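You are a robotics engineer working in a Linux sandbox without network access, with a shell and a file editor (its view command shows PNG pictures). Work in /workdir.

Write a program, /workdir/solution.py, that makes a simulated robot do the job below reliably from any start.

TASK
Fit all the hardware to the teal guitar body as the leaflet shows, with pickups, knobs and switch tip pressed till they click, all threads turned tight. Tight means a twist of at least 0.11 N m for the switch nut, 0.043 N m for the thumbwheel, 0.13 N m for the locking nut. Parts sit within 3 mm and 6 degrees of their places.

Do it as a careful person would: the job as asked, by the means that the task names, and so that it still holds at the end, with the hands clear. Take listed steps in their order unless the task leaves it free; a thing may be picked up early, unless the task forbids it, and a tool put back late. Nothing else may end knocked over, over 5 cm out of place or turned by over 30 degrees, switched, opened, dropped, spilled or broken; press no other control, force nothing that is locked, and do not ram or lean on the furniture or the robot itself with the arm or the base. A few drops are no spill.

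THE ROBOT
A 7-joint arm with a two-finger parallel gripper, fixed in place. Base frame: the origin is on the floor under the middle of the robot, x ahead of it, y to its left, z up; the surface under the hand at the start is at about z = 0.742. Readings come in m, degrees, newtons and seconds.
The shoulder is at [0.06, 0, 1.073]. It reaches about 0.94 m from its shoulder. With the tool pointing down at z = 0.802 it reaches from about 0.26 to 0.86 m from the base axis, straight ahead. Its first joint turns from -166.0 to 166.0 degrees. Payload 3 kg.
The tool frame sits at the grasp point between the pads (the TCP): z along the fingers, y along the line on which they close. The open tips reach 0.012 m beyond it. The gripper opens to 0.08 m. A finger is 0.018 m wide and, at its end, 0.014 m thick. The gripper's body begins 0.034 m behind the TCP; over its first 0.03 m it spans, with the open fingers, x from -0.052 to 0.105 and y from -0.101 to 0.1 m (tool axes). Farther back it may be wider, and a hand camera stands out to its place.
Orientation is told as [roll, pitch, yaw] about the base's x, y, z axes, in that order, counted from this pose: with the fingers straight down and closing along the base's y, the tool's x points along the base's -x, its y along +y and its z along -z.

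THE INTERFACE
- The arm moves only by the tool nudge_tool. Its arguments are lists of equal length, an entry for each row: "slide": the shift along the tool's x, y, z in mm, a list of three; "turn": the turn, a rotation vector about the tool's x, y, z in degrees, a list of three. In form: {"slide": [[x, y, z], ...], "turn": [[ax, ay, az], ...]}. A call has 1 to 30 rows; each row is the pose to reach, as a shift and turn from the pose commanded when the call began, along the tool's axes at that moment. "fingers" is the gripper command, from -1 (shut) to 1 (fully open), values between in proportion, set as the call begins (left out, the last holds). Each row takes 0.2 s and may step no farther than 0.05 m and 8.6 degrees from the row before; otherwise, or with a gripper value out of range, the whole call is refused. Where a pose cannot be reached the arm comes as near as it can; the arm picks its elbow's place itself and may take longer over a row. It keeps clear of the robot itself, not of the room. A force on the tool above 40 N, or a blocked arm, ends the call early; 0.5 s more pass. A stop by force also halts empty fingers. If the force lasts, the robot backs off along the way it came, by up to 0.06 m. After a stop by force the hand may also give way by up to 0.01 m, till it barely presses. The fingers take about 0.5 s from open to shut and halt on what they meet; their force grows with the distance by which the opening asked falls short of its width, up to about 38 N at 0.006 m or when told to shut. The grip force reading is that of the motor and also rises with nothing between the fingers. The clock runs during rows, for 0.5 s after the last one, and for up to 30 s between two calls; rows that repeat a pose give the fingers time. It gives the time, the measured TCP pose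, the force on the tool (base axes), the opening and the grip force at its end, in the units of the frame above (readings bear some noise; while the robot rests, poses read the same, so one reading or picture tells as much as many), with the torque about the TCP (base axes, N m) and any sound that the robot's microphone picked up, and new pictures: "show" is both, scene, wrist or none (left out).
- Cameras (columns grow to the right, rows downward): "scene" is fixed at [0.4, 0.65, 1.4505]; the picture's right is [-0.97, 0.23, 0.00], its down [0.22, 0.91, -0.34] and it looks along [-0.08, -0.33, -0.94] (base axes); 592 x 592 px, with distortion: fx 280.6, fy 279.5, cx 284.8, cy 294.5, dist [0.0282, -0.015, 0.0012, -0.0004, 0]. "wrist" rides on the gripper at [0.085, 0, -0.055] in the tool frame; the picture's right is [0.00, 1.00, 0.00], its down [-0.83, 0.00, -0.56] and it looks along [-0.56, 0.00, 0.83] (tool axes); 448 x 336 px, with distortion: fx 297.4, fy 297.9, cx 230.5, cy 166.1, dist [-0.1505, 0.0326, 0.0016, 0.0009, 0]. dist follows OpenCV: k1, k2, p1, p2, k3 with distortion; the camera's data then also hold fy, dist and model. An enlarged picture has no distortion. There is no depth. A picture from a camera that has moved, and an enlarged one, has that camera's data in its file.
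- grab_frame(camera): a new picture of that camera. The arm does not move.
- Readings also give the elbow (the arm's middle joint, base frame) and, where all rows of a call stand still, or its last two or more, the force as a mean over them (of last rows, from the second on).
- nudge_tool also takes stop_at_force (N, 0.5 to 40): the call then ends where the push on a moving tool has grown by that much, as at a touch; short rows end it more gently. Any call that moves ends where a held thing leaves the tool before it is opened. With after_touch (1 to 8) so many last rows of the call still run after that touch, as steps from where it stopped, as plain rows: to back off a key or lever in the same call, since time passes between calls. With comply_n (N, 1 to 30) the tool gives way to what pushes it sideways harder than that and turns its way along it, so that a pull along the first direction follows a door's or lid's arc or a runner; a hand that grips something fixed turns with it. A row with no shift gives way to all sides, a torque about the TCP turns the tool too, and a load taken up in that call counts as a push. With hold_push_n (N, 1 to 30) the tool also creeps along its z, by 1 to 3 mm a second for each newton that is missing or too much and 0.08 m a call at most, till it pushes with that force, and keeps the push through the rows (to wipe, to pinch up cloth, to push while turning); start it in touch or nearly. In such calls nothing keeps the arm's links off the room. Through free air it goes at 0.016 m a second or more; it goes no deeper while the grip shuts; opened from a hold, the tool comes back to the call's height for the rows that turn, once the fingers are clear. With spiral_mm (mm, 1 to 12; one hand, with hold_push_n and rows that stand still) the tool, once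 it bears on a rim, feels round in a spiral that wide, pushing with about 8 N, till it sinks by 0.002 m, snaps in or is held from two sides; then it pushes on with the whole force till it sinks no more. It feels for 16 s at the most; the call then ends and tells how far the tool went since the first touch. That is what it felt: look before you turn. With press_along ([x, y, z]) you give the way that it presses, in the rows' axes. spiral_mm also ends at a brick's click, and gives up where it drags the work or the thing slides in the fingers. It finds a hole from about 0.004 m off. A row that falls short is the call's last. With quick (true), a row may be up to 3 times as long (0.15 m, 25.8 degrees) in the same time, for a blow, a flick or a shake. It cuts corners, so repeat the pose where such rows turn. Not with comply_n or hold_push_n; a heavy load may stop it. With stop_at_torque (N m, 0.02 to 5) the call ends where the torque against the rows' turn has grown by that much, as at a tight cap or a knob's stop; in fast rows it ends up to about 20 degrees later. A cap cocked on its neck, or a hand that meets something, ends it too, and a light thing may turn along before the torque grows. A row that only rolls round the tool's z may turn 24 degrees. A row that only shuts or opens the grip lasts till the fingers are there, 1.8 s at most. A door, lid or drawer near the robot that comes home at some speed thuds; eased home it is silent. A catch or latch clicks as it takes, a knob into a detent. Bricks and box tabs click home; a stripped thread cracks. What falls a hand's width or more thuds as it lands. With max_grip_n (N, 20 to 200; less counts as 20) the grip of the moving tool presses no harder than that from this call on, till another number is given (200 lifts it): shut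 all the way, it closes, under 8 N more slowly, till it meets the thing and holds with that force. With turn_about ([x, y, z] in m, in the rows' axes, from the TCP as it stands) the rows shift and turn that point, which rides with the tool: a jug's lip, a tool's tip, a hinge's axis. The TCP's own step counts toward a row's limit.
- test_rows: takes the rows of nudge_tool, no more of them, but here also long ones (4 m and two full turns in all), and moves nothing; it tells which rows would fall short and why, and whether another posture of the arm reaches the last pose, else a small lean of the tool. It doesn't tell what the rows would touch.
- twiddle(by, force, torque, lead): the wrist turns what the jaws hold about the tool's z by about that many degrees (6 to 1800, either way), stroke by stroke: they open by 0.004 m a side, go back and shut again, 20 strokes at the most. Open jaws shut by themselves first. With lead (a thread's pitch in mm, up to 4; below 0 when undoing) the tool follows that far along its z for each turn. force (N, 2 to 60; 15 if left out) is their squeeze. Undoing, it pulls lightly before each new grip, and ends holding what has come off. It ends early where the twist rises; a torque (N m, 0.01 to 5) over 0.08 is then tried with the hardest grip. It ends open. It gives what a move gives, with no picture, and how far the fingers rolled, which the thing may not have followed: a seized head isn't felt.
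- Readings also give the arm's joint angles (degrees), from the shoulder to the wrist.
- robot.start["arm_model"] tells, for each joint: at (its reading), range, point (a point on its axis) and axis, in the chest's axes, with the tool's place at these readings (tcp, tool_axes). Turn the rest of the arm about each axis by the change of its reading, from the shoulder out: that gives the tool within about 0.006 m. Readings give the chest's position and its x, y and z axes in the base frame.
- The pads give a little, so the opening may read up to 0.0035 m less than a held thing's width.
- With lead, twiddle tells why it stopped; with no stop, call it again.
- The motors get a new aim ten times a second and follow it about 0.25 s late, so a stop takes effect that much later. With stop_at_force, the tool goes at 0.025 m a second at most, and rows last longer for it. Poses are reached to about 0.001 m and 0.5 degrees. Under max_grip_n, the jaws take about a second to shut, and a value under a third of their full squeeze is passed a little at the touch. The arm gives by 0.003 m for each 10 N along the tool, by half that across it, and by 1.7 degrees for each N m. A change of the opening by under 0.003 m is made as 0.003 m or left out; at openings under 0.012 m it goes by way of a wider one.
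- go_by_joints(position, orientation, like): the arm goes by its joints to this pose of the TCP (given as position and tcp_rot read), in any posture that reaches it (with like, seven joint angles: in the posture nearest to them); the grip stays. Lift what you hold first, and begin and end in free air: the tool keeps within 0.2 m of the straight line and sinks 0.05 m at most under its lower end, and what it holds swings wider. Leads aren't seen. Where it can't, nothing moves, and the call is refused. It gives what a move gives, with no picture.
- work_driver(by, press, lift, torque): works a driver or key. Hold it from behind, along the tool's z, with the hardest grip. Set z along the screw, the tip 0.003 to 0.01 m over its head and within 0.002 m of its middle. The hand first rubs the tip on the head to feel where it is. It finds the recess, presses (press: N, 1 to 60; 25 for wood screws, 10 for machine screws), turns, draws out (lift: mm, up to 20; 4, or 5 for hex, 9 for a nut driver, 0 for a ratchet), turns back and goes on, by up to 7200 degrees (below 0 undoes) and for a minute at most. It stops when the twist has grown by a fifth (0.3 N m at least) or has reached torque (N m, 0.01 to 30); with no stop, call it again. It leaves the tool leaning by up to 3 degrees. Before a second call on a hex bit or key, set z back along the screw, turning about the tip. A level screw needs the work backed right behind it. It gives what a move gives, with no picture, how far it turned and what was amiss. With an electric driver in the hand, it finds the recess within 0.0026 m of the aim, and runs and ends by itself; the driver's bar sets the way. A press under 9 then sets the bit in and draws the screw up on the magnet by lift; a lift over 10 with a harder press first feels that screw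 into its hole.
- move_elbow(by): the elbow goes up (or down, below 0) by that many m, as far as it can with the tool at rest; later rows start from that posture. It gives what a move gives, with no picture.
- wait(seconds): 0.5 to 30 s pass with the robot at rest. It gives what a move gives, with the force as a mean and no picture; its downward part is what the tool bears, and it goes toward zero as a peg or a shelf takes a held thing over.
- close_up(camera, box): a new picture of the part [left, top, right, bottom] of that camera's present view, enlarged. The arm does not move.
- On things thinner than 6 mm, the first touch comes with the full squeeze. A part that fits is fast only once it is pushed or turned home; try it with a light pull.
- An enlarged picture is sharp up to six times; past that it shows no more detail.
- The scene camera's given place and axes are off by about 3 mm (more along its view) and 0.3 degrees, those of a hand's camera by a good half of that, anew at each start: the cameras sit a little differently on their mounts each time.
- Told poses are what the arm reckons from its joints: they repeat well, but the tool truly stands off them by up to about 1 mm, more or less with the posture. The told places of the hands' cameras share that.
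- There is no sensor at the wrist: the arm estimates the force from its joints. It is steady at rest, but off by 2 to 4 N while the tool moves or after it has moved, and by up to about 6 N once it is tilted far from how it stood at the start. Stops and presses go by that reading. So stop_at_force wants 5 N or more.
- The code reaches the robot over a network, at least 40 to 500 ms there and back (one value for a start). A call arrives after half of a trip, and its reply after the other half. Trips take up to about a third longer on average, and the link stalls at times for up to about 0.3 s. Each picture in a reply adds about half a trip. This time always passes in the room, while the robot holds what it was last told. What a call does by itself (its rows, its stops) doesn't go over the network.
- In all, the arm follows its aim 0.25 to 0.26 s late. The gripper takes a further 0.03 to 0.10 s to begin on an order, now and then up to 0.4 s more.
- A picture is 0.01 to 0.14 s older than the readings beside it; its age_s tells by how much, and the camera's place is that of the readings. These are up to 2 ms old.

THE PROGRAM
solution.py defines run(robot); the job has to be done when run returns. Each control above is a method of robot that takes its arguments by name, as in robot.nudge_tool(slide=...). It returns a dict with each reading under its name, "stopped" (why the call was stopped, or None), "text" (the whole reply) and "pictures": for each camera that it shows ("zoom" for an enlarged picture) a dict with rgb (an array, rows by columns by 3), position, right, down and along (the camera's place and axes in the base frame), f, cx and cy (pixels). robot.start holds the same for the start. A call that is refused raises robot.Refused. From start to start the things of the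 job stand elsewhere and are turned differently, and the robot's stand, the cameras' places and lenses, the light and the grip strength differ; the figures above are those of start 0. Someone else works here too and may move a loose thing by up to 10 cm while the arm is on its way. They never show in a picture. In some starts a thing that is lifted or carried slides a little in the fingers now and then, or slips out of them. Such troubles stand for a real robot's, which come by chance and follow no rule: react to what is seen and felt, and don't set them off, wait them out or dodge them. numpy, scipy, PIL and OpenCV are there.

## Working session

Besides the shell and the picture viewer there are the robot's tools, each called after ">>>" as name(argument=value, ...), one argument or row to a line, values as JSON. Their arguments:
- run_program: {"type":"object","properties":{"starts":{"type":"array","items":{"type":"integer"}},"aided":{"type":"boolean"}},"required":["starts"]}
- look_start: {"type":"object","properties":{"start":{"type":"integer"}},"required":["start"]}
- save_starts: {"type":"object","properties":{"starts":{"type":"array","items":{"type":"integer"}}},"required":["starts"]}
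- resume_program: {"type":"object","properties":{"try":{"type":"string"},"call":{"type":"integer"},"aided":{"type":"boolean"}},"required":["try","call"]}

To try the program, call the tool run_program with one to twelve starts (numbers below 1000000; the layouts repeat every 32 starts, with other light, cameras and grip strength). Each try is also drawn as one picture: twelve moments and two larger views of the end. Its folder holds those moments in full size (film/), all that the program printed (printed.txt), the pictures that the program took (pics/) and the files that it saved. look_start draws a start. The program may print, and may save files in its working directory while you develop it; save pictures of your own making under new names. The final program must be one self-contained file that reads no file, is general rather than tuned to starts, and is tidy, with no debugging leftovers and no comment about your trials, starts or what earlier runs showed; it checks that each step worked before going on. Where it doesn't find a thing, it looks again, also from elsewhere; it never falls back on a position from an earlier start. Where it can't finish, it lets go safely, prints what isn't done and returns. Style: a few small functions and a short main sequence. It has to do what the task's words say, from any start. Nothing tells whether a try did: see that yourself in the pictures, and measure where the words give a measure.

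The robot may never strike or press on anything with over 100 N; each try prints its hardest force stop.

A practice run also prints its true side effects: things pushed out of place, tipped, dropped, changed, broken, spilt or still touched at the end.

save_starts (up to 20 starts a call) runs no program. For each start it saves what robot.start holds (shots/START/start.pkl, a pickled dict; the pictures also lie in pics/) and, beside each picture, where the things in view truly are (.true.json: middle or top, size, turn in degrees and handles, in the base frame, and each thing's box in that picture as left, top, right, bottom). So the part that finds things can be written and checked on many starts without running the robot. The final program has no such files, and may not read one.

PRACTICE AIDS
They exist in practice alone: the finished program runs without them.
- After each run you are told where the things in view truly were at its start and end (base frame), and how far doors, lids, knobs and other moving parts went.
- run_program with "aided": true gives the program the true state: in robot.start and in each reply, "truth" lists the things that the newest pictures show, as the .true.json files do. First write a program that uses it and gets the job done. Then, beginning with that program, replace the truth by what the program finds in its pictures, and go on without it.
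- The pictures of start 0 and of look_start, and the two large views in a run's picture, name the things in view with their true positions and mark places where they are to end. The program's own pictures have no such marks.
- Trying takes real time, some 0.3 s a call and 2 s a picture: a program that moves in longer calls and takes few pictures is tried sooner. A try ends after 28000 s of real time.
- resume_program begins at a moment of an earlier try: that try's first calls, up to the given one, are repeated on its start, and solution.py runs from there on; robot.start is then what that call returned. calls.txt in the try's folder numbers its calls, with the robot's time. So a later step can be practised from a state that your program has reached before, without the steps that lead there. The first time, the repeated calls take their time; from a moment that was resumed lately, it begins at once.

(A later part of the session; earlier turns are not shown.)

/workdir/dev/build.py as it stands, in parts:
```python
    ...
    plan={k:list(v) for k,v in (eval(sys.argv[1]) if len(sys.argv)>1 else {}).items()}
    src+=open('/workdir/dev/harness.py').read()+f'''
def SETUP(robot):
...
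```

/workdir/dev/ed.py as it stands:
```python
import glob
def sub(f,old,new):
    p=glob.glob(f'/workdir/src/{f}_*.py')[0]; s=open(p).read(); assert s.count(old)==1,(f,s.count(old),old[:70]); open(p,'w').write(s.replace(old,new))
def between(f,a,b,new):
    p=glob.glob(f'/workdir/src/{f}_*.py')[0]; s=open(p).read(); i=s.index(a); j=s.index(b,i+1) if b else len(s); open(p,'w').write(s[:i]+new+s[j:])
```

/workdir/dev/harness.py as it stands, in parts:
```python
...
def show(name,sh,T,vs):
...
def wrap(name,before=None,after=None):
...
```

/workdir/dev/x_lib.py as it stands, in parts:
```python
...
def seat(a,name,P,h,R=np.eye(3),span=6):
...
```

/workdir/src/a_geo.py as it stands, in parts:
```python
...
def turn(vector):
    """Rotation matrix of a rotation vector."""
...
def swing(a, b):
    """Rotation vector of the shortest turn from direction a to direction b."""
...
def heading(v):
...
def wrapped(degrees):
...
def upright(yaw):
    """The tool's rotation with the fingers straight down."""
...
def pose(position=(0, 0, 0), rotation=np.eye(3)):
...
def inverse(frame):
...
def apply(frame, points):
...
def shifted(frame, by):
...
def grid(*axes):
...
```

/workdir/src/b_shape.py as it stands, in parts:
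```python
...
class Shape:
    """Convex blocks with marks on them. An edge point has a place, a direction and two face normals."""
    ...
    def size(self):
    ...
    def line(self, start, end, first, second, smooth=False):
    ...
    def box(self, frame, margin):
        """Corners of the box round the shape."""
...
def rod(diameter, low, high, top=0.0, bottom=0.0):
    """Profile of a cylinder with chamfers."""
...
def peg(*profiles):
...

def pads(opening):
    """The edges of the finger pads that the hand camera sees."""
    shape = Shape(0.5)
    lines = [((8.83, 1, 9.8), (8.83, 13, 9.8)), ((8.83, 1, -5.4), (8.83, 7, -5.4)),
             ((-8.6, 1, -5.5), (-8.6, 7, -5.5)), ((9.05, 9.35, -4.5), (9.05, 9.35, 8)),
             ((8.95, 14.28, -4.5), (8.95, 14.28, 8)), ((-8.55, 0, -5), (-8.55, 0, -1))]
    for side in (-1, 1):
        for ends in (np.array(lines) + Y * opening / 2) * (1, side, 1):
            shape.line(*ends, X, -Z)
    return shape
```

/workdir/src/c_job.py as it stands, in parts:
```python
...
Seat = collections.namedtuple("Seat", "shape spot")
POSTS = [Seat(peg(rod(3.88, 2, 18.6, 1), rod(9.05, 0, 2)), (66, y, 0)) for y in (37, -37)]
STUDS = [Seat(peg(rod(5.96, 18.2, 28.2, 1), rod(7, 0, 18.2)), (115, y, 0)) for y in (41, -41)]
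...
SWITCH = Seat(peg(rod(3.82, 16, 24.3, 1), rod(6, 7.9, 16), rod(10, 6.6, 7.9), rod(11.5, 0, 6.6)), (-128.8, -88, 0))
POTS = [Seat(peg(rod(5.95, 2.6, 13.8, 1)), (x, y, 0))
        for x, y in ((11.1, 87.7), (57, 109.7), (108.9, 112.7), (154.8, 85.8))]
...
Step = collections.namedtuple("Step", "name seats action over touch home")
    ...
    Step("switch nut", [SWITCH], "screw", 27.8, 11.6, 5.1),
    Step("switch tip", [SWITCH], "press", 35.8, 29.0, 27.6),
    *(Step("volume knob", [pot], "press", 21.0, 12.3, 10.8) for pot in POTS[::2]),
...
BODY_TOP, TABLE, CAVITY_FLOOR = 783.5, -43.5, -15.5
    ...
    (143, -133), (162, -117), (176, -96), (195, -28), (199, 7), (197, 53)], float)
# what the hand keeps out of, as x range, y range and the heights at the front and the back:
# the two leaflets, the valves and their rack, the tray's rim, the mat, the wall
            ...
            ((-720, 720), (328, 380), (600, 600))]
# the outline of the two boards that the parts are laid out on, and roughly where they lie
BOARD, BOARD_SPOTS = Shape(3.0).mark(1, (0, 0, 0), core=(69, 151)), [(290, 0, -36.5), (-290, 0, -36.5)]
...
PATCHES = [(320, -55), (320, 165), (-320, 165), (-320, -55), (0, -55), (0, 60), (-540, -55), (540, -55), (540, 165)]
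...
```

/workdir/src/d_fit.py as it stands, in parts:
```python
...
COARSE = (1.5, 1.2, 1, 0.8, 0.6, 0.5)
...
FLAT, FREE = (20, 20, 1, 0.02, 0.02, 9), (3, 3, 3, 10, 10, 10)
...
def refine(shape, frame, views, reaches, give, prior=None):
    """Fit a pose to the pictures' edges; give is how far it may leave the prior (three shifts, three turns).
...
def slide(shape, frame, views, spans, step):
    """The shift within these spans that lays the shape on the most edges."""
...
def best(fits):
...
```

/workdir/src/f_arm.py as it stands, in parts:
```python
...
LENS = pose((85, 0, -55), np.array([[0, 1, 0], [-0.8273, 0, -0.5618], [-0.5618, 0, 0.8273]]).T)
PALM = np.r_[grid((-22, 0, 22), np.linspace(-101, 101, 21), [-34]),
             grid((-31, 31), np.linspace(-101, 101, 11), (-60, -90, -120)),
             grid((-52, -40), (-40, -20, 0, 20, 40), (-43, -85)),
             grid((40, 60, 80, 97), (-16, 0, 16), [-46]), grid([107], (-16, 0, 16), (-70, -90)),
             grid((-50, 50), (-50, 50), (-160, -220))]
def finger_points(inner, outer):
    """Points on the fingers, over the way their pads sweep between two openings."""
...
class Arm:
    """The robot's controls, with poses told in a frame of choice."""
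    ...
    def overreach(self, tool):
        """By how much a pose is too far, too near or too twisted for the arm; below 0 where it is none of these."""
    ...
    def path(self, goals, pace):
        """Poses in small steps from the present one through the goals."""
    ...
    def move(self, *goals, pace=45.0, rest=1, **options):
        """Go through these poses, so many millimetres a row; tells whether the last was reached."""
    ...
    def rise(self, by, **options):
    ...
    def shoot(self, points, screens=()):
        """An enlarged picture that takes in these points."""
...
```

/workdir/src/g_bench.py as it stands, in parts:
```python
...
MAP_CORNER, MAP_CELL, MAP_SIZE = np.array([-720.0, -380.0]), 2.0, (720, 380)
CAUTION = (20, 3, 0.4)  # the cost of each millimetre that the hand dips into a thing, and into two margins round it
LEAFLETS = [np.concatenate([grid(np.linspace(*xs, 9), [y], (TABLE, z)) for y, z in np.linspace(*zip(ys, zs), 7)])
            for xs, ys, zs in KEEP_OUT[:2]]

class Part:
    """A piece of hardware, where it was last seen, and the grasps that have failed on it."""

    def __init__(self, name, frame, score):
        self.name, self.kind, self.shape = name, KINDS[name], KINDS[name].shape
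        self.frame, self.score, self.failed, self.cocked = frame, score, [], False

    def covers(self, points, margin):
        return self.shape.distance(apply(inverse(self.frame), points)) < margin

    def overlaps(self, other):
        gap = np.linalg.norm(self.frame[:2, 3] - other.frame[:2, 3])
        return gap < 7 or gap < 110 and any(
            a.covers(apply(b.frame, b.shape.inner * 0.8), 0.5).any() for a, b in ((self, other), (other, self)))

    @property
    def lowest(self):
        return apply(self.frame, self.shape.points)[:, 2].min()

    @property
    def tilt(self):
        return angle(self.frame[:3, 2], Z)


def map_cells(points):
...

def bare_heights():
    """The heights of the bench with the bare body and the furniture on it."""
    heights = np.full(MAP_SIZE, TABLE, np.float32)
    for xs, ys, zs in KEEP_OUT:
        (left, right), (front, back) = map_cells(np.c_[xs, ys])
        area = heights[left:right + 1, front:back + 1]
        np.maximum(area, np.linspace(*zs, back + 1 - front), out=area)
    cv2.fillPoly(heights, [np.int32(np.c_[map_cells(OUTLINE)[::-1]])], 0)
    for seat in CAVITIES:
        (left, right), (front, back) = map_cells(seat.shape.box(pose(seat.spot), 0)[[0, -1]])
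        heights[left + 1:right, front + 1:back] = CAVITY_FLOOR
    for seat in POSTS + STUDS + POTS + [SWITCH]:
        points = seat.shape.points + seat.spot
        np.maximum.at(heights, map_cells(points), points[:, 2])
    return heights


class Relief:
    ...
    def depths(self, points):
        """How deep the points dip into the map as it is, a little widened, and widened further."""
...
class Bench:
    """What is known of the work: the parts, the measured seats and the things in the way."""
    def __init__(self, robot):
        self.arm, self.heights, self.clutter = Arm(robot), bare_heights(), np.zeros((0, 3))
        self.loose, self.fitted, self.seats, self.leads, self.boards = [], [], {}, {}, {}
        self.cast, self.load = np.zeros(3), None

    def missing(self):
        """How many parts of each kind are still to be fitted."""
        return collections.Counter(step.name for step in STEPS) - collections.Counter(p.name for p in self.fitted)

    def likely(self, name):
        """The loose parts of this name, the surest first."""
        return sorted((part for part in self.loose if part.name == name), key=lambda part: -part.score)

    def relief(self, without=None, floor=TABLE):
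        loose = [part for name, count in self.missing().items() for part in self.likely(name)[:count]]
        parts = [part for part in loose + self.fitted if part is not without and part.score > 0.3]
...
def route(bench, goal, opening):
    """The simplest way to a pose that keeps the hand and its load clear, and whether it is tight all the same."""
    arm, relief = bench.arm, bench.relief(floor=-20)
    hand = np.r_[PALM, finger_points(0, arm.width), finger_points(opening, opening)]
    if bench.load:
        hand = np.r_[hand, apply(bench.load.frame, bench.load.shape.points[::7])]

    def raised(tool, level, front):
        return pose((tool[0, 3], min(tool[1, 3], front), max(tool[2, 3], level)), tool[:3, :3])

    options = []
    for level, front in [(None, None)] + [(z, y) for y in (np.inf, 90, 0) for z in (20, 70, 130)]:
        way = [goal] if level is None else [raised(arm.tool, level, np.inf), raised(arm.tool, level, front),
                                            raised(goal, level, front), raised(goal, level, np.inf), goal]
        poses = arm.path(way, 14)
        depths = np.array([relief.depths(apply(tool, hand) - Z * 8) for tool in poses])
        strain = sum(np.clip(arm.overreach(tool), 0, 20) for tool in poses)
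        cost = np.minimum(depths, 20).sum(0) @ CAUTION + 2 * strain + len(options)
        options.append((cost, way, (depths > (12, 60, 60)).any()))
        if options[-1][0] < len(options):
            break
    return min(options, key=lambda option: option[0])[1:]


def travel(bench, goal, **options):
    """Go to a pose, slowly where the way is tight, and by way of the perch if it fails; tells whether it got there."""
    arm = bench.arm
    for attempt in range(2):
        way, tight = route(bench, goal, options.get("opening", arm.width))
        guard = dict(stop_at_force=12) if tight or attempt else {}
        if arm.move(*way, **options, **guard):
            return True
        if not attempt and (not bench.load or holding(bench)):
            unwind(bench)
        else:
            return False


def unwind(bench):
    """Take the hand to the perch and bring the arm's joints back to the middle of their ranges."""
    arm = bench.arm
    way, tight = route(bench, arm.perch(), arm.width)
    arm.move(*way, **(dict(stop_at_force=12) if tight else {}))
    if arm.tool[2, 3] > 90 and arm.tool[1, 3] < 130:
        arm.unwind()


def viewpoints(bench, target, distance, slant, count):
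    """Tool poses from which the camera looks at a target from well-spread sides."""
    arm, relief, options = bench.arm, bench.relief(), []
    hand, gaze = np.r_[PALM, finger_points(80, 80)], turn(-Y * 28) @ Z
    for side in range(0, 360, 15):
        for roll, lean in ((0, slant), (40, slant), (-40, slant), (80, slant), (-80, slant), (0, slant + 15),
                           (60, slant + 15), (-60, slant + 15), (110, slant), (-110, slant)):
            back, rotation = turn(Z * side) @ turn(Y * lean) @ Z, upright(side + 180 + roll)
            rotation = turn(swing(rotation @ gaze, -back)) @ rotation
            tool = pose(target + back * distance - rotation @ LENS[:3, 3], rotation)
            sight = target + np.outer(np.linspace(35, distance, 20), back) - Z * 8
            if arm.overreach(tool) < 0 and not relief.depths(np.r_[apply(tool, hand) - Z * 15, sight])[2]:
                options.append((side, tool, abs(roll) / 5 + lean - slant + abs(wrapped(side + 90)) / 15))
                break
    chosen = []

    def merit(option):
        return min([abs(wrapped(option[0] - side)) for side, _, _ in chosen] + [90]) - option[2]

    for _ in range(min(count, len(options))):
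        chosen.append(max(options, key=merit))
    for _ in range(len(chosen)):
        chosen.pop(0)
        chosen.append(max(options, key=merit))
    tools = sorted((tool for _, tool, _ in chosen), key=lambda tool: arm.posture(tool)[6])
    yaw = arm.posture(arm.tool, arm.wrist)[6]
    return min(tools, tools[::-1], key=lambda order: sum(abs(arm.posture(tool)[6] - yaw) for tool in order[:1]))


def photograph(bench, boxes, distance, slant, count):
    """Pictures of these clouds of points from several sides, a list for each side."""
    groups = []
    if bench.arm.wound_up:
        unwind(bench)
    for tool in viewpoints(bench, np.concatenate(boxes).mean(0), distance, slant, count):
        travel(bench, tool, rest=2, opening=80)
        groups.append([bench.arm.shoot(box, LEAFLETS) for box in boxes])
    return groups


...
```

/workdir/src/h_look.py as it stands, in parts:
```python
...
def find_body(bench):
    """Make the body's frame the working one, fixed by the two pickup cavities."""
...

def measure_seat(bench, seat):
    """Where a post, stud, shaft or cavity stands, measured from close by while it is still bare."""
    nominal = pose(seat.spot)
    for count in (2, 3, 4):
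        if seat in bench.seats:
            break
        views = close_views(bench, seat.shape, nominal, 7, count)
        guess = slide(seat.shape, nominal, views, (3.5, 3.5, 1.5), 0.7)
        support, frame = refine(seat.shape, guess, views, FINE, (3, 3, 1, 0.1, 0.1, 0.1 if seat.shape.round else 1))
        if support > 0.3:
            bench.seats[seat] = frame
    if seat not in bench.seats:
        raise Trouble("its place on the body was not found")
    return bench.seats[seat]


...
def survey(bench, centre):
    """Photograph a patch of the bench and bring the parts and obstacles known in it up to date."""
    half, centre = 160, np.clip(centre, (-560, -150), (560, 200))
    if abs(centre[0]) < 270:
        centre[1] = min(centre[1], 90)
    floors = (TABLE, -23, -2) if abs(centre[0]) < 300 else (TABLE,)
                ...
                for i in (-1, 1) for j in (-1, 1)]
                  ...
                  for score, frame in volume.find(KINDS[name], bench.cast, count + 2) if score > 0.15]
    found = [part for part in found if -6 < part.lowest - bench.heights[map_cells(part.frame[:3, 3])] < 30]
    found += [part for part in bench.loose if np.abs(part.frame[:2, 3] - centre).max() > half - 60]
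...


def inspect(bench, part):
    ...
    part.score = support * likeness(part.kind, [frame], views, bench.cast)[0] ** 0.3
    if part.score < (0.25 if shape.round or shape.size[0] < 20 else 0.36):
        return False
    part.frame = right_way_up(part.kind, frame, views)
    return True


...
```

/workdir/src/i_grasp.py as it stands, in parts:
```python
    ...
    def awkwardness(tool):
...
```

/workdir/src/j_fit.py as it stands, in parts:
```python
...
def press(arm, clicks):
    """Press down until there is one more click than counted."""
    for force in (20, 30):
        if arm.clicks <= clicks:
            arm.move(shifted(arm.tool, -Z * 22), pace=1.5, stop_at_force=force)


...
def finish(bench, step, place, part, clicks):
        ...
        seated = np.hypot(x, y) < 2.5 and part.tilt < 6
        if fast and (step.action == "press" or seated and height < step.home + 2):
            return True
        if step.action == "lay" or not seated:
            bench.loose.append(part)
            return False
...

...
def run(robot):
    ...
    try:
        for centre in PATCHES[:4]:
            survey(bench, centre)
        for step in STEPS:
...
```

```bash
cd /workdir/dev; cat > /tmp/ed1.py <<'E'
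import sys; sys.path.insert(0,'/workdir/dev')
from ed import *
# --- shapes and job
sub('b','''def pads(opening):''','''def leaflet():
    """The lower edge and the sides of a sheet that leans back."""
    shape, corners = Shape(4.0), [(-210, 114, 283), (-210, 0, 0), (210, 0, 0), (210, 114, 283)]
    for start, end in zip(corners, corners[1:]):
        shape.line(start, end, -Y, -Y)
    return shape


def pads(opening):''')
sub('c','''POTS = [''','''LEVER = Seat(peg(rod(3.82, 16, 24.3, 1), rod(6, 9.5, 16)), SWITCH.spot)
POTS = [''')
sub('c','Step("switch tip", [SWITCH], "press", 35.8, 29.0, 27.6)','Step("switch tip", [LEVER], "press", 32.8, 27.3, 24.8)')
between('c','# what the hand keeps out of','# the outline of the two boards','''# what the hand keeps out of, as x range, y range and height: the valves, their rack, the tray's rim, the mat, the wall
KEEP_OUT = [((-620, -478), (68, 112), 66), ((-620, -438), (41, 110), -19), ((-427, -419), (-143, -17), -12),
            ((-206, 206), (-153, 153), -41), ((-720, 720), (330, 380), 600)]
# the outline of the two leaflets, and roughly where they stand
LEAFLET, LEAFLET_SPOTS = leaflet(), [(10, 169, TABLE), (-652, 169, TABLE)]
''')
# --- bench
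between('g','LEAFLETS = [','class Part','\n\n')
sub('g','''def bare_heights():
    """The heights of the bench with the bare body and the furniture on it."""
    heights = np.full(MAP_SIZE, TABLE, np.float32)
    for xs, ys, zs in KEEP_OUT:
        (left, right), (front, back) = map_cells(np.c_[xs, ys])
        area = heights[left:right + 1, front:back + 1]
        np.maximum(area, np.linspace(*zs, back + 1 - front), out=area)
''','''def sheet(frame, columns, rows):
    """Points all over a leaflet that stands at this pose, with a small margin."""
    across, up = grid(np.linspace(-213, 213, columns), np.linspace(0, 1.02, rows)).T
    return apply(frame, np.c_[across, 114 * up - 4, 283 * up])


def bare_heights(leaflets):
    """The heights of the bench with the bare body and the furniture on it."""
    heights = np.full(MAP_SIZE, TABLE, np.float32)
    for xs, ys, top in KEEP_OUT:
        (left, right), (front, back) = map_cells(np.c_[xs, ys])
        area = heights[left:right + 1, front:back + 1]
        np.maximum(area, top, out=area)
''')
sub('g','''    for seat in POSTS + STUDS + POTS + [SWITCH]:
        points = seat.shape.points + seat.spot
''','''    pegs = [seat.shape.points + seat.spot for seat in POSTS + STUDS + POTS + [SWITCH]]
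    for points in pegs + [sheet(frame, 320, 90) for frame in leaflets]:
''')
sub('g','''        self.arm, self.heights, self.clutter = Arm(robot), bare_heights(), np.zeros((0, 3))
''','''        self.arm, self.clutter = Arm(robot), np.zeros((0, 3))
''')
sub('g','''        self.cast, self.load = np.zeros(3), None
''','''        self.cast, self.load = np.zeros(3), None
        self.place_leaflet(pose(LEAFLET_SPOTS[0]))

    def place_leaflet(self, frame):
        leaflets = frame, pose(LEAFLET_SPOTS[1])
        self.leaflet, self.heights, self.screens = frame, bare_heights(leaflets), [sheet(f, 9, 7) for f in leaflets]

    def behind_leaflet(self, points):
        """Which points lie in the empty nooks behind the leaflet's two sides."""
        x, y, z = apply(inverse(self.leaflet), points).T
        return (np.abs(np.abs(x) - 193) < 33) & (z > 8) & (y > z * 114 / 283 + 14) & (y < 124)
''')
sub('g','''[(z, y) for y in (np.inf, 90, 0) for z in (20, 70, 130)]''','''[(z, y) for z in (20, 55, 85, 130) for y in (np.inf, 90, 0)]''')
sub('g','''    arm = bench.arm
    for attempt in range(2):
        way, tight''','''    arm = bench.arm
    if arm.wound_up and not bench.load:
        unwind(bench)
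    for attempt in range(2):
        way, tight''')
sub('g','''    arm.move(*way, **(dict(stop_at_force=12) if tight else {}))
    if arm.tool[2, 3] > 90 and arm.tool[1, 3] < 130:
''','''    if not arm.move(*way, **(dict(stop_at_force=12) if tight else {})) and arm.tool[1, 3] < 130:
        arm.rise(max(110 - arm.tool[2, 3], 0), stop_at_force=12)
    if arm.tool[2, 3] > 70 and arm.tool[1, 3] < 130:
''')
between('g','def viewpoints','    chosen = []','''def outlooks(bench, target, distance, slant):
    """For each side from which the camera can look at a target: its bearing, the tool's pose and the awkwardness."""
    relief, hand, gaze = bench.relief(), np.r_[PALM, finger_points(80, 80)], turn(-Y * 28) @ Z
    ways = [(roll, slant, distance) for roll in (0, 40, -40, 80, -80)]
    ways += [(roll, slant + 15, distance) for roll in (0, 60, -60)] + [(roll, slant, distance) for roll in (110, -110)]
    ways += [(roll, lean, away + further) for further in (70, 140) for roll, lean, away in ways if away < 300]
    for side in range(0, 360, 15):
        for roll, lean, away in ways:
            back, rotation = turn(Z * side) @ turn(Y * lean) @ Z, upright(side + 180 + roll)
            rotation = turn(swing(rotation @ gaze, -back)) @ rotation
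            tool = pose(target + back * away - rotation @ LENS[:3, 3], rotation)
            sight = target + np.outer(np.linspace(35, away, 30), back) - Z * 8
            if bench.arm.overreach(tool) < 0 and not relief.depths(np.r_[apply(tool, hand) - Z * 15, sight])[2]:
                yield side, tool, abs(roll) / 5 + lean - slant + abs(wrapped(side + 90)) / 15 + (away - distance) / 3
                break


def viewpoints(bench, target, distance, slant, count):
    """Tool poses from which the camera looks at a target from well-spread sides."""
    arm, options = bench.arm, list(outlooks(bench, target, distance, slant))
''')
sub('g','''    if bench.arm.wound_up:
        unwind(bench)
    for tool in viewpoints''','''    for tool in viewpoints''')
sub('g','shoot(box, LEAFLETS)','shoot(box, bench.screens)')
# --- looking
sub('h','''def measure_seat(''','''def find_leaflet(bench):
    """Measure where the leaflet stands, for the hand to keep clear of it."""
    nominal, views = bench.leaflet, []
    for x in (-70, 70, 0):
        travel(bench, pose((x, -90, 200), upright(90) @ turn(Y * -20)), rest=2)
        views.append(bench.arm.shoot(LEAFLET.box(nominal, 40)))
        guesses = [slide(LEAFLET, nominal @ pose(rotation=turn(Z * yaw)), views, (45, 27, 0), 3.0) for yaw in (-3, 0, 3)]
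        support, frame = best(refine(LEAFLET, guess, views, (4, 3, 2) + COARSE, FLAT) for guess in guesses)
        if support > 0.3 and len(views) > 1:
            return bench.place_leaflet(frame)


def measure_seat(''')
sub('h','if -6 < part.lowest','if -10 < part.lowest')
sub('h','''    if part.score < (0.25 if shape.round or shape.size[0] < 20 else 0.36):
        return False
''','''    if part.score < (0.25 if shape.round else 0.35) or apply(frame, shape.points)[:, 2].min() < TABLE - 4:
        return False
''')
# --- fitting
sub('j','''    """Press down until there is one more click than counted."""
    for force in (20, 30):
        if arm.clicks <= clicks:
            arm.move(shifted(arm.tool, -Z * 22), pace=1.5, stop_at_force=force)
''','''    """Press down, harder each time, until there is one more click than counted."""
    for force in (12, 20, 30):
        arm.move(shifted(arm.tool, -Z * 22), pace=1.5, stop_at_force=force)
        if arm.clicks > clicks:
            break
''')
sub('j','''        if fast and (step.action == "press" or seated and height < step.home + 2):
            return True
        if step.action == "lay" or not seated:
''','''        clicked = fast and step.action == "press"
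        if fast and seated and height < step.home + 2 or clicked and attempt:
            return True
        if step.action == "lay" or not (seated or clicked):
''')
sub('j','''        for centre in PATCHES[:4]:
''','''        find_leaflet(bench)
        for centre in PATCHES[:4]:
''')
E
python3 /tmp/ed1.py
cat >> harness.py <<'E'
def a_leaf(r,b):
    show('leaflet',LEAFLET,b.leaflet,H['views'][-2:]); return f"{b.leaflet[:3,3]} yaw {heading(b.leaflet[:3,0]):.1f} support {H['support']:.2f}"
wrap('find_leaflet',None,a_leaf)
E
cat > x6.py <<'E'
def _run(robot):
    b=Bench(robot); find_body(b); find_leaflet(b)
E
python3 build.py "{}" x6.py
```

```text
1702 lines
```

>>> run_program(
  starts=[17,27,30,22,21,12,14,7],
)

```text
start 17: the program ran to its end; ended at 18 s after 11 calls; force stops 0; side effects: none; picture: runs/021_start17/film.png
truly, at the start (base frame, m): small pickup ring middle [0.097, 0.521, 0.757], turned 45.0 degrees; large pickup ring middle [0.145, 0.569, 0.757], turned 45.0 degrees; switch washer middle [0.028, 0.518, 0.756], turned -45.0 degrees; bridge middle [0.71, 0.231, 0.754], turned -142.0 degrees; tailpiece middle [0.625, 0.237, 0.759], turned 136.0 degrees; spacer middle [0.473, -0.001, 0.745], turned 20.0 degrees; neck pickup middle [0.295, 0.811, 0.753], turned 38.0 degrees; bridge pickup middle [0.146, 0.659, 0.761], turned -127.0 degrees; thumbwheel middle [0.554, 0.226, 0.758], turned -45.0 degrees; locking nut middle [0.728, 0.337, 0.747], turned 90.0 degrees; thumbwheel middle [0.519, 0.191, 0.758], turned -45.0 degrees; locking nut middle [0.553, 0.157, 0.755], turned -64.0 degrees; volume knob middle [0.585, 0.095, 0.755], turned 52.0 degrees; tone knob middle [0.455, 0.101, 0.755], turned -45.0 degrees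; volume knob middle [0.53, 0.091, 0.755], turned 139.0 degrees; tone knob middle [0.432, 0.058, 0.747], turned -129.0 degrees
truly, at the end (base frame, m): small pickup ring middle [0.097, 0.521, 0.757], turned 45.0 degrees; large pickup ring middle [0.145, 0.569, 0.757], turned 45.0 degrees; switch washer middle [0.028, 0.518, 0.756], turned -45.0 degrees; bridge middle [0.71, 0.231, 0.754], turned -142.0 degrees; tailpiece middle [0.625, 0.237, 0.759], turned 136.0 degrees; spacer middle [0.74, 0.401, 0.745], turned 120.0 degrees; spacer middle [0.473, -0.001, 0.745], turned 20.0 degrees; neck pickup middle [0.295, 0.811, 0.753], turned 38.0 degrees; bridge pickup middle [0.146, 0.659, 0.761], turned -127.0 degrees; thumbwheel middle [0.554, 0.226, 0.758], turned -45.0 degrees; locking nut middle [0.728, 0.337, 0.747], turned 90.0 degrees; thumbwheel middle [0.519, 0.191, 0.758], turned -45.0 degrees; locking nut middle [0.553, 0.157, 0.755], turned -64.0 degrees; volume knob middle [0.585, 0.095, 0.755], turned 52.0 degrees; tone knob middle [0.455, 0.101, 0.755], turned -45.0 degrees; volume knob middle [0.53, 0.091, 0.755], turned 139.0 degrees
real 14 cpu 2 robot 18 calls 11

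start 27: the program ran to its end; ended at 17 s after 11 calls; force stops 0; side effects: none; picture: runs/021_start27/film.png
truly, at the start (base frame, m): small pickup ring middle [0.132, 0.556, 0.757], turned 45.0 degrees; large pickup ring middle [0.18, 0.605, 0.757], turned 45.0 degrees; switch washer middle [0.064, 0.553, 0.756], turned -45.0 degrees; bridge middle [0.728, 0.325, 0.752], turned 116.0 degrees; tailpiece middle [0.658, 0.262, 0.762], turned 45.0 degrees; spacer middle [0.578, 0.18, 0.753], turned 178.0 degrees; spacer middle [0.751, 0.415, 0.745], turned -27.0 degrees; neck pickup middle [0.349, 0.766, 0.753], turned 130.0 degrees; bridge pickup middle [0.167, 0.721, 0.758], turned -123.0 degrees; switch nut middle [0.1, 0.516, 0.758], turned -45.0 degrees; switch tip middle [0.041, 0.603, 0.745], turned 93.0 degrees; thumbwheel middle [0.59, 0.262, 0.758], turned -45.0 degrees; locking nut middle [0.677, 0.15, 0.749], turned 60.0 degrees; thumbwheel middle [0.554, 0.226, 0.758], turned -45.0 degrees; locking nut middle [0.477, 0.078, 0.747], turned -162.0 degrees; volume knob middle [0.53, 0.176, 0.755], turned -45.0 degrees
truly, at the end (base frame, m): small pickup ring middle [0.132, 0.556, 0.757], turned 45.0 degrees; large pickup ring middle [0.18, 0.605, 0.757], turned 45.0 degrees; switch washer middle [0.064, 0.553, 0.756], turned -45.0 degrees; bridge middle [0.728, 0.325, 0.752], turned 116.0 degrees; tailpiece middle [0.658, 0.262, 0.762], turned 45.0 degrees; spacer middle [0.578, 0.18, 0.753], turned 178.0 degrees; spacer middle [0.751, 0.415, 0.745], turned -27.0 degrees; neck pickup middle [0.349, 0.766, 0.753], turned 130.0 degrees; bridge pickup middle [0.167, 0.721, 0.758], turned -123.0 degrees; switch nut middle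 [0.1, 0.516, 0.758], turned -45.0 degrees; switch tip middle [0.041, 0.603, 0.745], turned 93.0 degrees; thumbwheel middle [0.59, 0.262, 0.758], turned -45.0 degrees; locking nut middle [0.677, 0.15, 0.749], turned 60.0 degrees; thumbwheel middle [0.554, 0.226, 0.758], turned -45.0 degrees; volume knob middle [0.53, 0.176, 0.755], turned -45.0 degrees; tone knob middle [0.502, 0.129, 0.755], turned 15.0 degrees
real 14 cpu 2 robot 17 calls 11

start 30: the program ran to its end; ended at 16 s after 11 calls; force stops 0; side effects: none; picture: runs/021_start30/film.png
truly, at the start (base frame, m): small pickup ring middle [0.026, 0.592, 0.757], turned 45.0 degrees; large pickup ring middle [0.074, 0.64, 0.757], turned 45.0 degrees; switch washer middle [-0.042, 0.588, 0.756], turned -45.0 degrees; bridge middle [0.666, 0.284, 0.746], turned 152.0 degrees; tailpiece middle [0.581, 0.199, 0.753], turned 10.0 degrees; neck pickup middle [0.094, 0.802, 0.757], turned -129.0 degrees; bridge pickup middle [0.227, 0.806, 0.753], turned 35.0 degrees; locking nut middle [0.511, 0.252, 0.755], turned -102.0 degrees; locking nut middle [0.47, 0.194, 0.755], turned -24.0 degrees; volume knob middle [0.506, 0.165, 0.755], turned 96.0 degrees; tone knob middle [0.432, 0.165, 0.755], turned -177.0 degrees; volume knob middle [0.431, 0.095, 0.755], turned -99.0 degrees; tone knob middle [0.48, 0.119, 0.753], turned -67.0 degrees; parts board middle [0.083, 0.648, 0.749], turned -45.0 degrees; guitar body middle [0.289, 0.444, 0.777], turned -45.0 degrees; leaflet middle [0.462, 0.618, 0.882], turned -45.0 degrees
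truly, at the end (base frame, m): small pickup ring middle [0.026, 0.592, 0.757], turned 45.0 degrees; large pickup ring middle [0.074, 0.64, 0.757], turned 45.0 degrees; switch washer middle [-0.042, 0.588, 0.756], turned -45.0 degrees; bridge middle [0.666, 0.284, 0.746], turned 152.0 degrees; tailpiece middle [0.581, 0.199, 0.753], turned 10.0 degrees; spacer middle [0.69, 0.458, 0.745], turned -20.0 degrees; spacer middle [0.556, 0.211, 0.753], turned -98.0 degrees; neck pickup middle [0.094, 0.802, 0.757], turned -129.0 degrees; bridge pickup middle [0.227, 0.806, 0.753], turned 35.0 degrees; thumbwheel middle [0.484, 0.297, 0.758], turned -45.0 degrees; locking nut middle [0.511, 0.252, 0.755], turned -102.0 degrees; thumbwheel middle [0.448, 0.262, 0.758], turned -45.0 degrees; locking nut middle [0.47, 0.194, 0.755], turned -24.0 degrees; volume knob middle [0.506, 0.165, 0.755], turned 96.0 degrees; tone knob middle [0.432, 0.165, 0.755], turned -177.0 degrees; volume knob middle [0.431, 0.095, 0.755], turned -99.0 degrees
real 15 cpu 2 robot 16 calls 11

start 22: the program ran to its end; ended at 17 s after 11 calls; force stops 0; side effects: none; picture: runs/021_start22/film.png
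truly, at the start (base frame, m): small pickup ring middle [0.052, 0.625, 0.757], turned 45.0 degrees; large pickup ring middle [0.1, 0.673, 0.757], turned 45.0 degrees; switch washer middle [-0.016, 0.622, 0.756], turned -45.0 degrees; bridge middle [0.68, 0.433, 0.746], turned 37.0 degrees; tailpiece middle [0.652, 0.329, 0.755], turned -36.0 degrees; spacer middle [0.543, 0.266, 0.753], turned 77.0 degrees; spacer middle [0.435, 0.141, 0.745], turned -74.0 degrees; neck pickup middle [0.297, 0.848, 0.753], turned -19.0 degrees; bridge pickup middle [0.168, 0.829, 0.761], turned 120.0 degrees; switch nut middle [0.02, 0.585, 0.758], turned -45.0 degrees; switch tip middle [0.219, 0.747, 0.753], turned 68.0 degrees; thumbwheel middle [0.519, 0.332, 0.758], turned -45.0 degrees; locking nut middle [0.376, 0.169, 0.747], turned 110.0 degrees; thumbwheel middle [0.484, 0.297, 0.758], turned -45.0 degrees; locking nut middle [0.544, 0.195, 0.755], turned -119.0 degrees; volume knob middle [0.459, 0.247, 0.755], turned -45.0 degrees
truly, at the end (base frame, m): small pickup ring middle [0.052, 0.625, 0.757], turned 45.0 degrees; large pickup ring middle [0.1, 0.673, 0.757], turned 45.0 degrees; bridge middle [0.68, 0.433, 0.746], turned 37.0 degrees; tailpiece middle [0.652, 0.329, 0.755], turned -36.0 degrees; spacer middle [0.543, 0.266, 0.753], turned 77.0 degrees; neck pickup middle [0.297, 0.848, 0.753], turned -19.0 degrees; bridge pickup middle [0.168, 0.829, 0.761], turned 120.0 degrees; switch tip middle [0.219, 0.747, 0.753], turned 68.0 degrees; thumbwheel middle [0.519, 0.332, 0.758], turned -45.0 degrees; locking nut middle [0.376, 0.169, 0.747], turned 110.0 degrees; thumbwheel middle [0.484, 0.297, 0.758], turned -45.0 degrees; locking nut middle [0.544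, 0.195, 0.755], turned -119.0 degrees; volume knob middle [0.459, 0.247, 0.755], turned -45.0 degrees; tone knob middle [0.419, 0.207, 0.755], turned -45.0 degrees; volume knob middle [0.484, 0.121, 0.753], turned -141.0 degrees; tone knob middle [0.501, 0.204, 0.755], turned -45.0 degrees
real 14 cpu 2 robot 17 calls 11

start 21: the program ran to its end; ended at 17 s after 11 calls; force stops 0; side effects: none; picture: runs/021_start21/film.png
truly, at the start (base frame, m): small pickup ring middle [0.537, 0.4, 0.757], turned 0.0 degrees; large pickup ring middle [0.605, 0.4, 0.757], turned 0.0 degrees; switch washer middle [0.486, 0.446, 0.756], turned -90.0 degrees; bridge middle [0.828, -0.216, 0.746], turned 82.0 degrees; tailpiece middle [0.617, -0.269, 0.747], turned 86.0 degrees; spacer middle [0.855, -0.156, 0.745], turned -71.0 degrees; spacer middle [0.462, -0.262, 0.745], turned -37.0 degrees; neck pickup middle [0.68, 0.4, 0.761], turned 29.0 degrees; bridge pickup middle [0.843, 0.394, 0.753], turned 177.0 degrees; switch nut middle [0.486, 0.394, 0.758], turned -90.0 degrees; switch tip middle [0.647, 0.507, 0.745], turned -34.0 degrees; thumbwheel middle [0.652, -0.132, 0.758], turned -90.0 degrees; locking nut middle [0.515, -0.26, 0.747], turned 14.0 degrees; thumbwheel middle [0.602, -0.132, 0.758], turned -90.0 degrees; locking nut middle [0.571, -0.176, 0.755], turned 73.0 degrees; volume knob middle [0.633, -0.185, 0.755], turned 102.0 degrees
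truly, at the end (base frame, m): small pickup ring middle [0.537, 0.4, 0.757], turned 0.0 degrees; large pickup ring middle [0.605, 0.4, 0.757], turned 0.0 degrees; bridge middle [0.828, -0.216, 0.746], turned 82.0 degrees; tailpiece middle [0.617, -0.269, 0.747], turned 86.0 degrees; spacer middle [0.855, -0.156, 0.745], turned -71.0 degrees; spacer middle [0.462, -0.262, 0.745], turned -37.0 degrees; bridge pickup middle [0.843, 0.394, 0.753], turned 177.0 degrees; thumbwheel middle [0.652, -0.132, 0.758], turned -90.0 degrees; locking nut middle [0.515, -0.26, 0.747], turned 14.0 degrees; thumbwheel middle [0.602, -0.132, 0.758], turned -90.0 degrees; locking nut middle [0.571, -0.176, 0.755], turned 73.0 degrees; volume knob middle [0.633, -0.185, 0.755], turned 102.0 degrees; tone knob middle [0.494, -0.216, 0.755], turned 1.0 degrees; volume knob middle [0.436, -0.172, 0.747], turned -78.0 degrees; tone knob middle [0.494, -0.166, 0.755], turned -113.0 degrees; guitar body middle [0.618, 0.11, 0.777], turned -90.0 degrees
real 13 cpu 2 robot 16 calls 11

start 12: the program ran to its end; ended at 17 s after 11 calls; force stops 0; side effects: none; picture: runs/021_start12/film.png
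truly, at the start (base frame, m): small pickup ring middle [0.051, 0.622, 0.757], turned 47.0 degrees; large pickup ring middle [0.097, 0.671, 0.757], turned 47.0 degrees; switch washer middle [-0.018, 0.616, 0.756], turned -43.0 degrees; bridge middle [0.609, 0.359, 0.754], turned -82.0 degrees; tailpiece middle [0.702, 0.435, 0.747], turned 93.0 degrees; neck pickup middle [0.189, 0.769, 0.761], turned 47.0 degrees; bridge pickup middle [0.284, 0.83, 0.753], turned 120.0 degrees; switch nut middle [0.02, 0.581, 0.758], turned -43.0 degrees; switch tip middle [0.15, 0.717, 0.753], turned -178.0 degrees; thumbwheel middle [0.519, 0.332, 0.758], turned -45.0 degrees; locking nut middle [0.587, 0.264, 0.755], turned -45.0 degrees; thumbwheel middle [0.484, 0.297, 0.758], turned -45.0 degrees; locking nut middle [0.494, 0.245, 0.755], turned 44.0 degrees; volume knob middle [0.452, 0.095, 0.747], turned 145.0 degrees; tone knob middle [0.388, 0.163, 0.747], turned -24.0 degrees; volume knob middle [0.486, 0.153, 0.755], turned -100.0 degrees
truly, at the end (base frame, m): small pickup ring middle [0.051, 0.622, 0.757], turned 47.0 degrees; large pickup ring middle [0.097, 0.671, 0.757], turned 47.0 degrees; bridge middle [0.609, 0.359, 0.754], turned -82.0 degrees; tailpiece middle [0.702, 0.435, 0.747], turned 93.0 degrees; spacer middle [0.677, 0.457, 0.745], turned -12.0 degrees; neck pickup middle [0.189, 0.769, 0.761], turned 47.0 degrees; bridge pickup middle [0.284, 0.83, 0.753], turned 120.0 degrees; thumbwheel middle [0.519, 0.332, 0.758], turned -45.0 degrees; locking nut middle [0.587, 0.264, 0.755], turned -45.0 degrees; thumbwheel middle [0.484, 0.297, 0.758], turned -45.0 degrees; locking nut middle [0.494, 0.245, 0.755], turned 44.0 degrees; volume knob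 middle [0.452, 0.095, 0.747], turned 145.0 degrees; tone knob middle [0.388, 0.163, 0.747], turned -24.0 degrees; volume knob middle [0.486, 0.153, 0.755], turned -100.0 degrees; tone knob middle [0.429, 0.203, 0.755], turned -139.0 degrees; guitar body middle [0.324, 0.479, 0.777], turned -45.0 degrees
real 16 cpu 2 robot 17 calls 11

start 14: the program ran to its end; ended at 18 s after 12 calls; force stops 0; side effects: none; picture: runs/021_start14/film.png
truly, at the start (base frame, m): small pickup ring middle [0.081, 0.611, 0.757], turned 49.0 degrees; large pickup ring middle [0.126, 0.662, 0.757], turned 49.0 degrees; bridge middle [0.704, 0.377, 0.746], turned 164.0 degrees; tailpiece middle [0.631, 0.259, 0.759], turned 50.0 degrees; spacer middle [0.615, 0.334, 0.753], turned 146.0 degrees; spacer middle [0.574, 0.206, 0.753], turned 24.0 degrees; neck pickup middle [0.127, 0.745, 0.761], turned -125.0 degrees; bridge pickup middle [0.287, 0.836, 0.753], turned -105.0 degrees; switch tip middle [0.12, 0.563, 0.753], turned -40.0 degrees; thumbwheel middle [0.554, 0.297, 0.758], turned -45.0 degrees; locking nut middle [0.732, 0.329, 0.747], turned -119.0 degrees; thumbwheel middle [0.519, 0.262, 0.758], turned -45.0 degrees; locking nut middle [0.614, 0.175, 0.75], turned 146.0 degrees; volume knob middle [0.474, 0.093, 0.752], turned 136.0 degrees; tone knob middle [0.413, 0.137, 0.747], turned 36.0 degrees; volume knob middle [0.564, 0.131, 0.753], turned 60.0 degrees
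truly, at the end (base frame, m): small pickup ring middle [0.081, 0.611, 0.757], turned 49.0 degrees; large pickup ring middle [0.126, 0.662, 0.757], turned 49.0 degrees; bridge middle [0.704, 0.377, 0.746], turned 164.0 degrees; tailpiece middle [0.631, 0.259, 0.759], turned 50.0 degrees; spacer middle [0.615, 0.334, 0.753], turned 146.0 degrees; spacer middle [0.574, 0.206, 0.753], turned 24.0 degrees; neck pickup middle [0.127, 0.745, 0.761], turned -125.0 degrees; bridge pickup middle [0.287, 0.836, 0.753], turned -105.0 degrees; thumbwheel middle [0.554, 0.297, 0.758], turned -45.0 degrees; locking nut middle [0.732, 0.329, 0.747], turned -119.0 degrees; thumbwheel middle [0.519, 0.262, 0.758], turned -45.0 degrees; locking nut middle [0.614, 0.175, 0.75], turned 146.0 degrees; volume knob middle [0.474, 0.093, 0.752], turned 136.0 degrees; tone knob middle [0.413, 0.137, 0.747], turned 36.0 degrees; volume knob middle [0.564, 0.131, 0.753], turned 60.0 degrees; tone knob middle [0.507, 0.177, 0.755], turned -58.0 degrees
real 16 cpu 2 robot 17 calls 12

start 7: the program ran to its end; ended at 20 s after 11 calls; force stops 0; side effects: none; picture: runs/021_start7/film.png
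truly, at the start (base frame, m): small pickup ring middle [0.132, 0.592, 0.757], turned 46.0 degrees; large pickup ring middle [0.18, 0.641, 0.757], turned 46.0 degrees; switch washer middle [0.064, 0.588, 0.756], turned -44.0 degrees; bridge middle [0.755, 0.33, 0.754], turned 10.0 degrees; tailpiece middle [0.693, 0.297, 0.762], turned 45.0 degrees; spacer middle [0.484, 0.126, 0.745], turned -159.0 degrees; spacer middle [0.694, 0.182, 0.745], turned -65.0 degrees; neck pickup middle [0.347, 0.813, 0.753], turned -43.0 degrees; bridge pickup middle [0.265, 0.676, 0.761], turned -11.0 degrees; switch nut middle [0.101, 0.552, 0.758], turned -44.0 degrees; switch tip middle [0.367, 0.771, 0.745], turned -34.0 degrees; thumbwheel middle [0.625, 0.297, 0.758], turned -45.0 degrees; locking nut middle [0.654, 0.276, 0.755], turned 116.0 degrees; thumbwheel middle [0.59, 0.262, 0.758], turned -45.0 degrees; locking nut middle [0.653, 0.139, 0.749], turned -138.0 degrees; volume knob middle [0.64, 0.214, 0.755], turned -40.0 degrees
truly, at the end (base frame, m): small pickup ring middle [0.132, 0.592, 0.757], turned 46.0 degrees; large pickup ring middle [0.18, 0.641, 0.757], turned 46.0 degrees; switch washer middle [0.064, 0.588, 0.756], turned -44.0 degrees; bridge middle [0.755, 0.33, 0.754], turned 10.0 degrees; tailpiece middle [0.693, 0.297, 0.762], turned 45.0 degrees; neck pickup middle [0.347, 0.813, 0.753], turned -43.0 degrees; bridge pickup middle [0.265, 0.676, 0.761], turned -11.0 degrees; switch nut middle [0.101, 0.552, 0.758], turned -44.0 degrees; switch tip middle [0.367, 0.771, 0.745], turned -34.0 degrees; thumbwheel middle [0.625, 0.297, 0.758], turned -45.0 degrees; locking nut middle [0.654, 0.276, 0.755], turned 116.0 degrees; thumbwheel middle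 [0.59, 0.262, 0.758], turned -45.0 degrees; locking nut middle [0.653, 0.139, 0.749], turned -138.0 degrees; volume knob middle [0.64, 0.214, 0.755], turned -40.0 degrees; tone knob middle [0.589, 0.082, 0.752], turned 152.0 degrees; volume knob middle [0.585, 0.19, 0.755], turned 8.0 degrees
real 16 cpu 2 robot 19 calls 11
```

```bash
cd /workdir; grep -h "find_leaflet" runs/021_*/log.txt; python3 - <<'E'
import cv2,glob,numpy as np
I=[cv2.resize(cv2.imread(sorted(glob.glob(f'/workdir/runs/021_start{s}/o*leaflet.jpg'))[k])[::-1,::-1],(448,336)) for s in (17,27,30,21) for k in (0,1)]
cv2.imwrite('/workdir/v/a.png',np.vstack([np.hstack(I[0::2]),np.hstack(I[1::2])]))
E
```

```text
    17   11  find_leaflet -> [ -1.3 168.4 -38.3] yaw -0.1 support 0.47
    17   12  find_leaflet -> [ 11.7 170.6 -38.4] yaw -1.1 support 0.47
    18   11  find_leaflet -> [  0. 168. -38.] yaw -0.0 support 0.44
    16   11  find_leaflet -> [ 23.6 168.7 -38. ] yaw 0.1 support 0.41
    17   11  find_leaflet -> [ 11.1 172.6 -38.8] yaw 0.2 support 0.50
    17   11  find_leaflet -> [  7.4 174.9 -38. ] yaw 0.2 support 0.50
    16   11  find_leaflet -> [ -0.2 168.8 -38.9] yaw 0.1 support 0.45
    19   11  find_leaflet -> [  0.2 168.2 -39. ] yaw -0.1 support 0.39
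```

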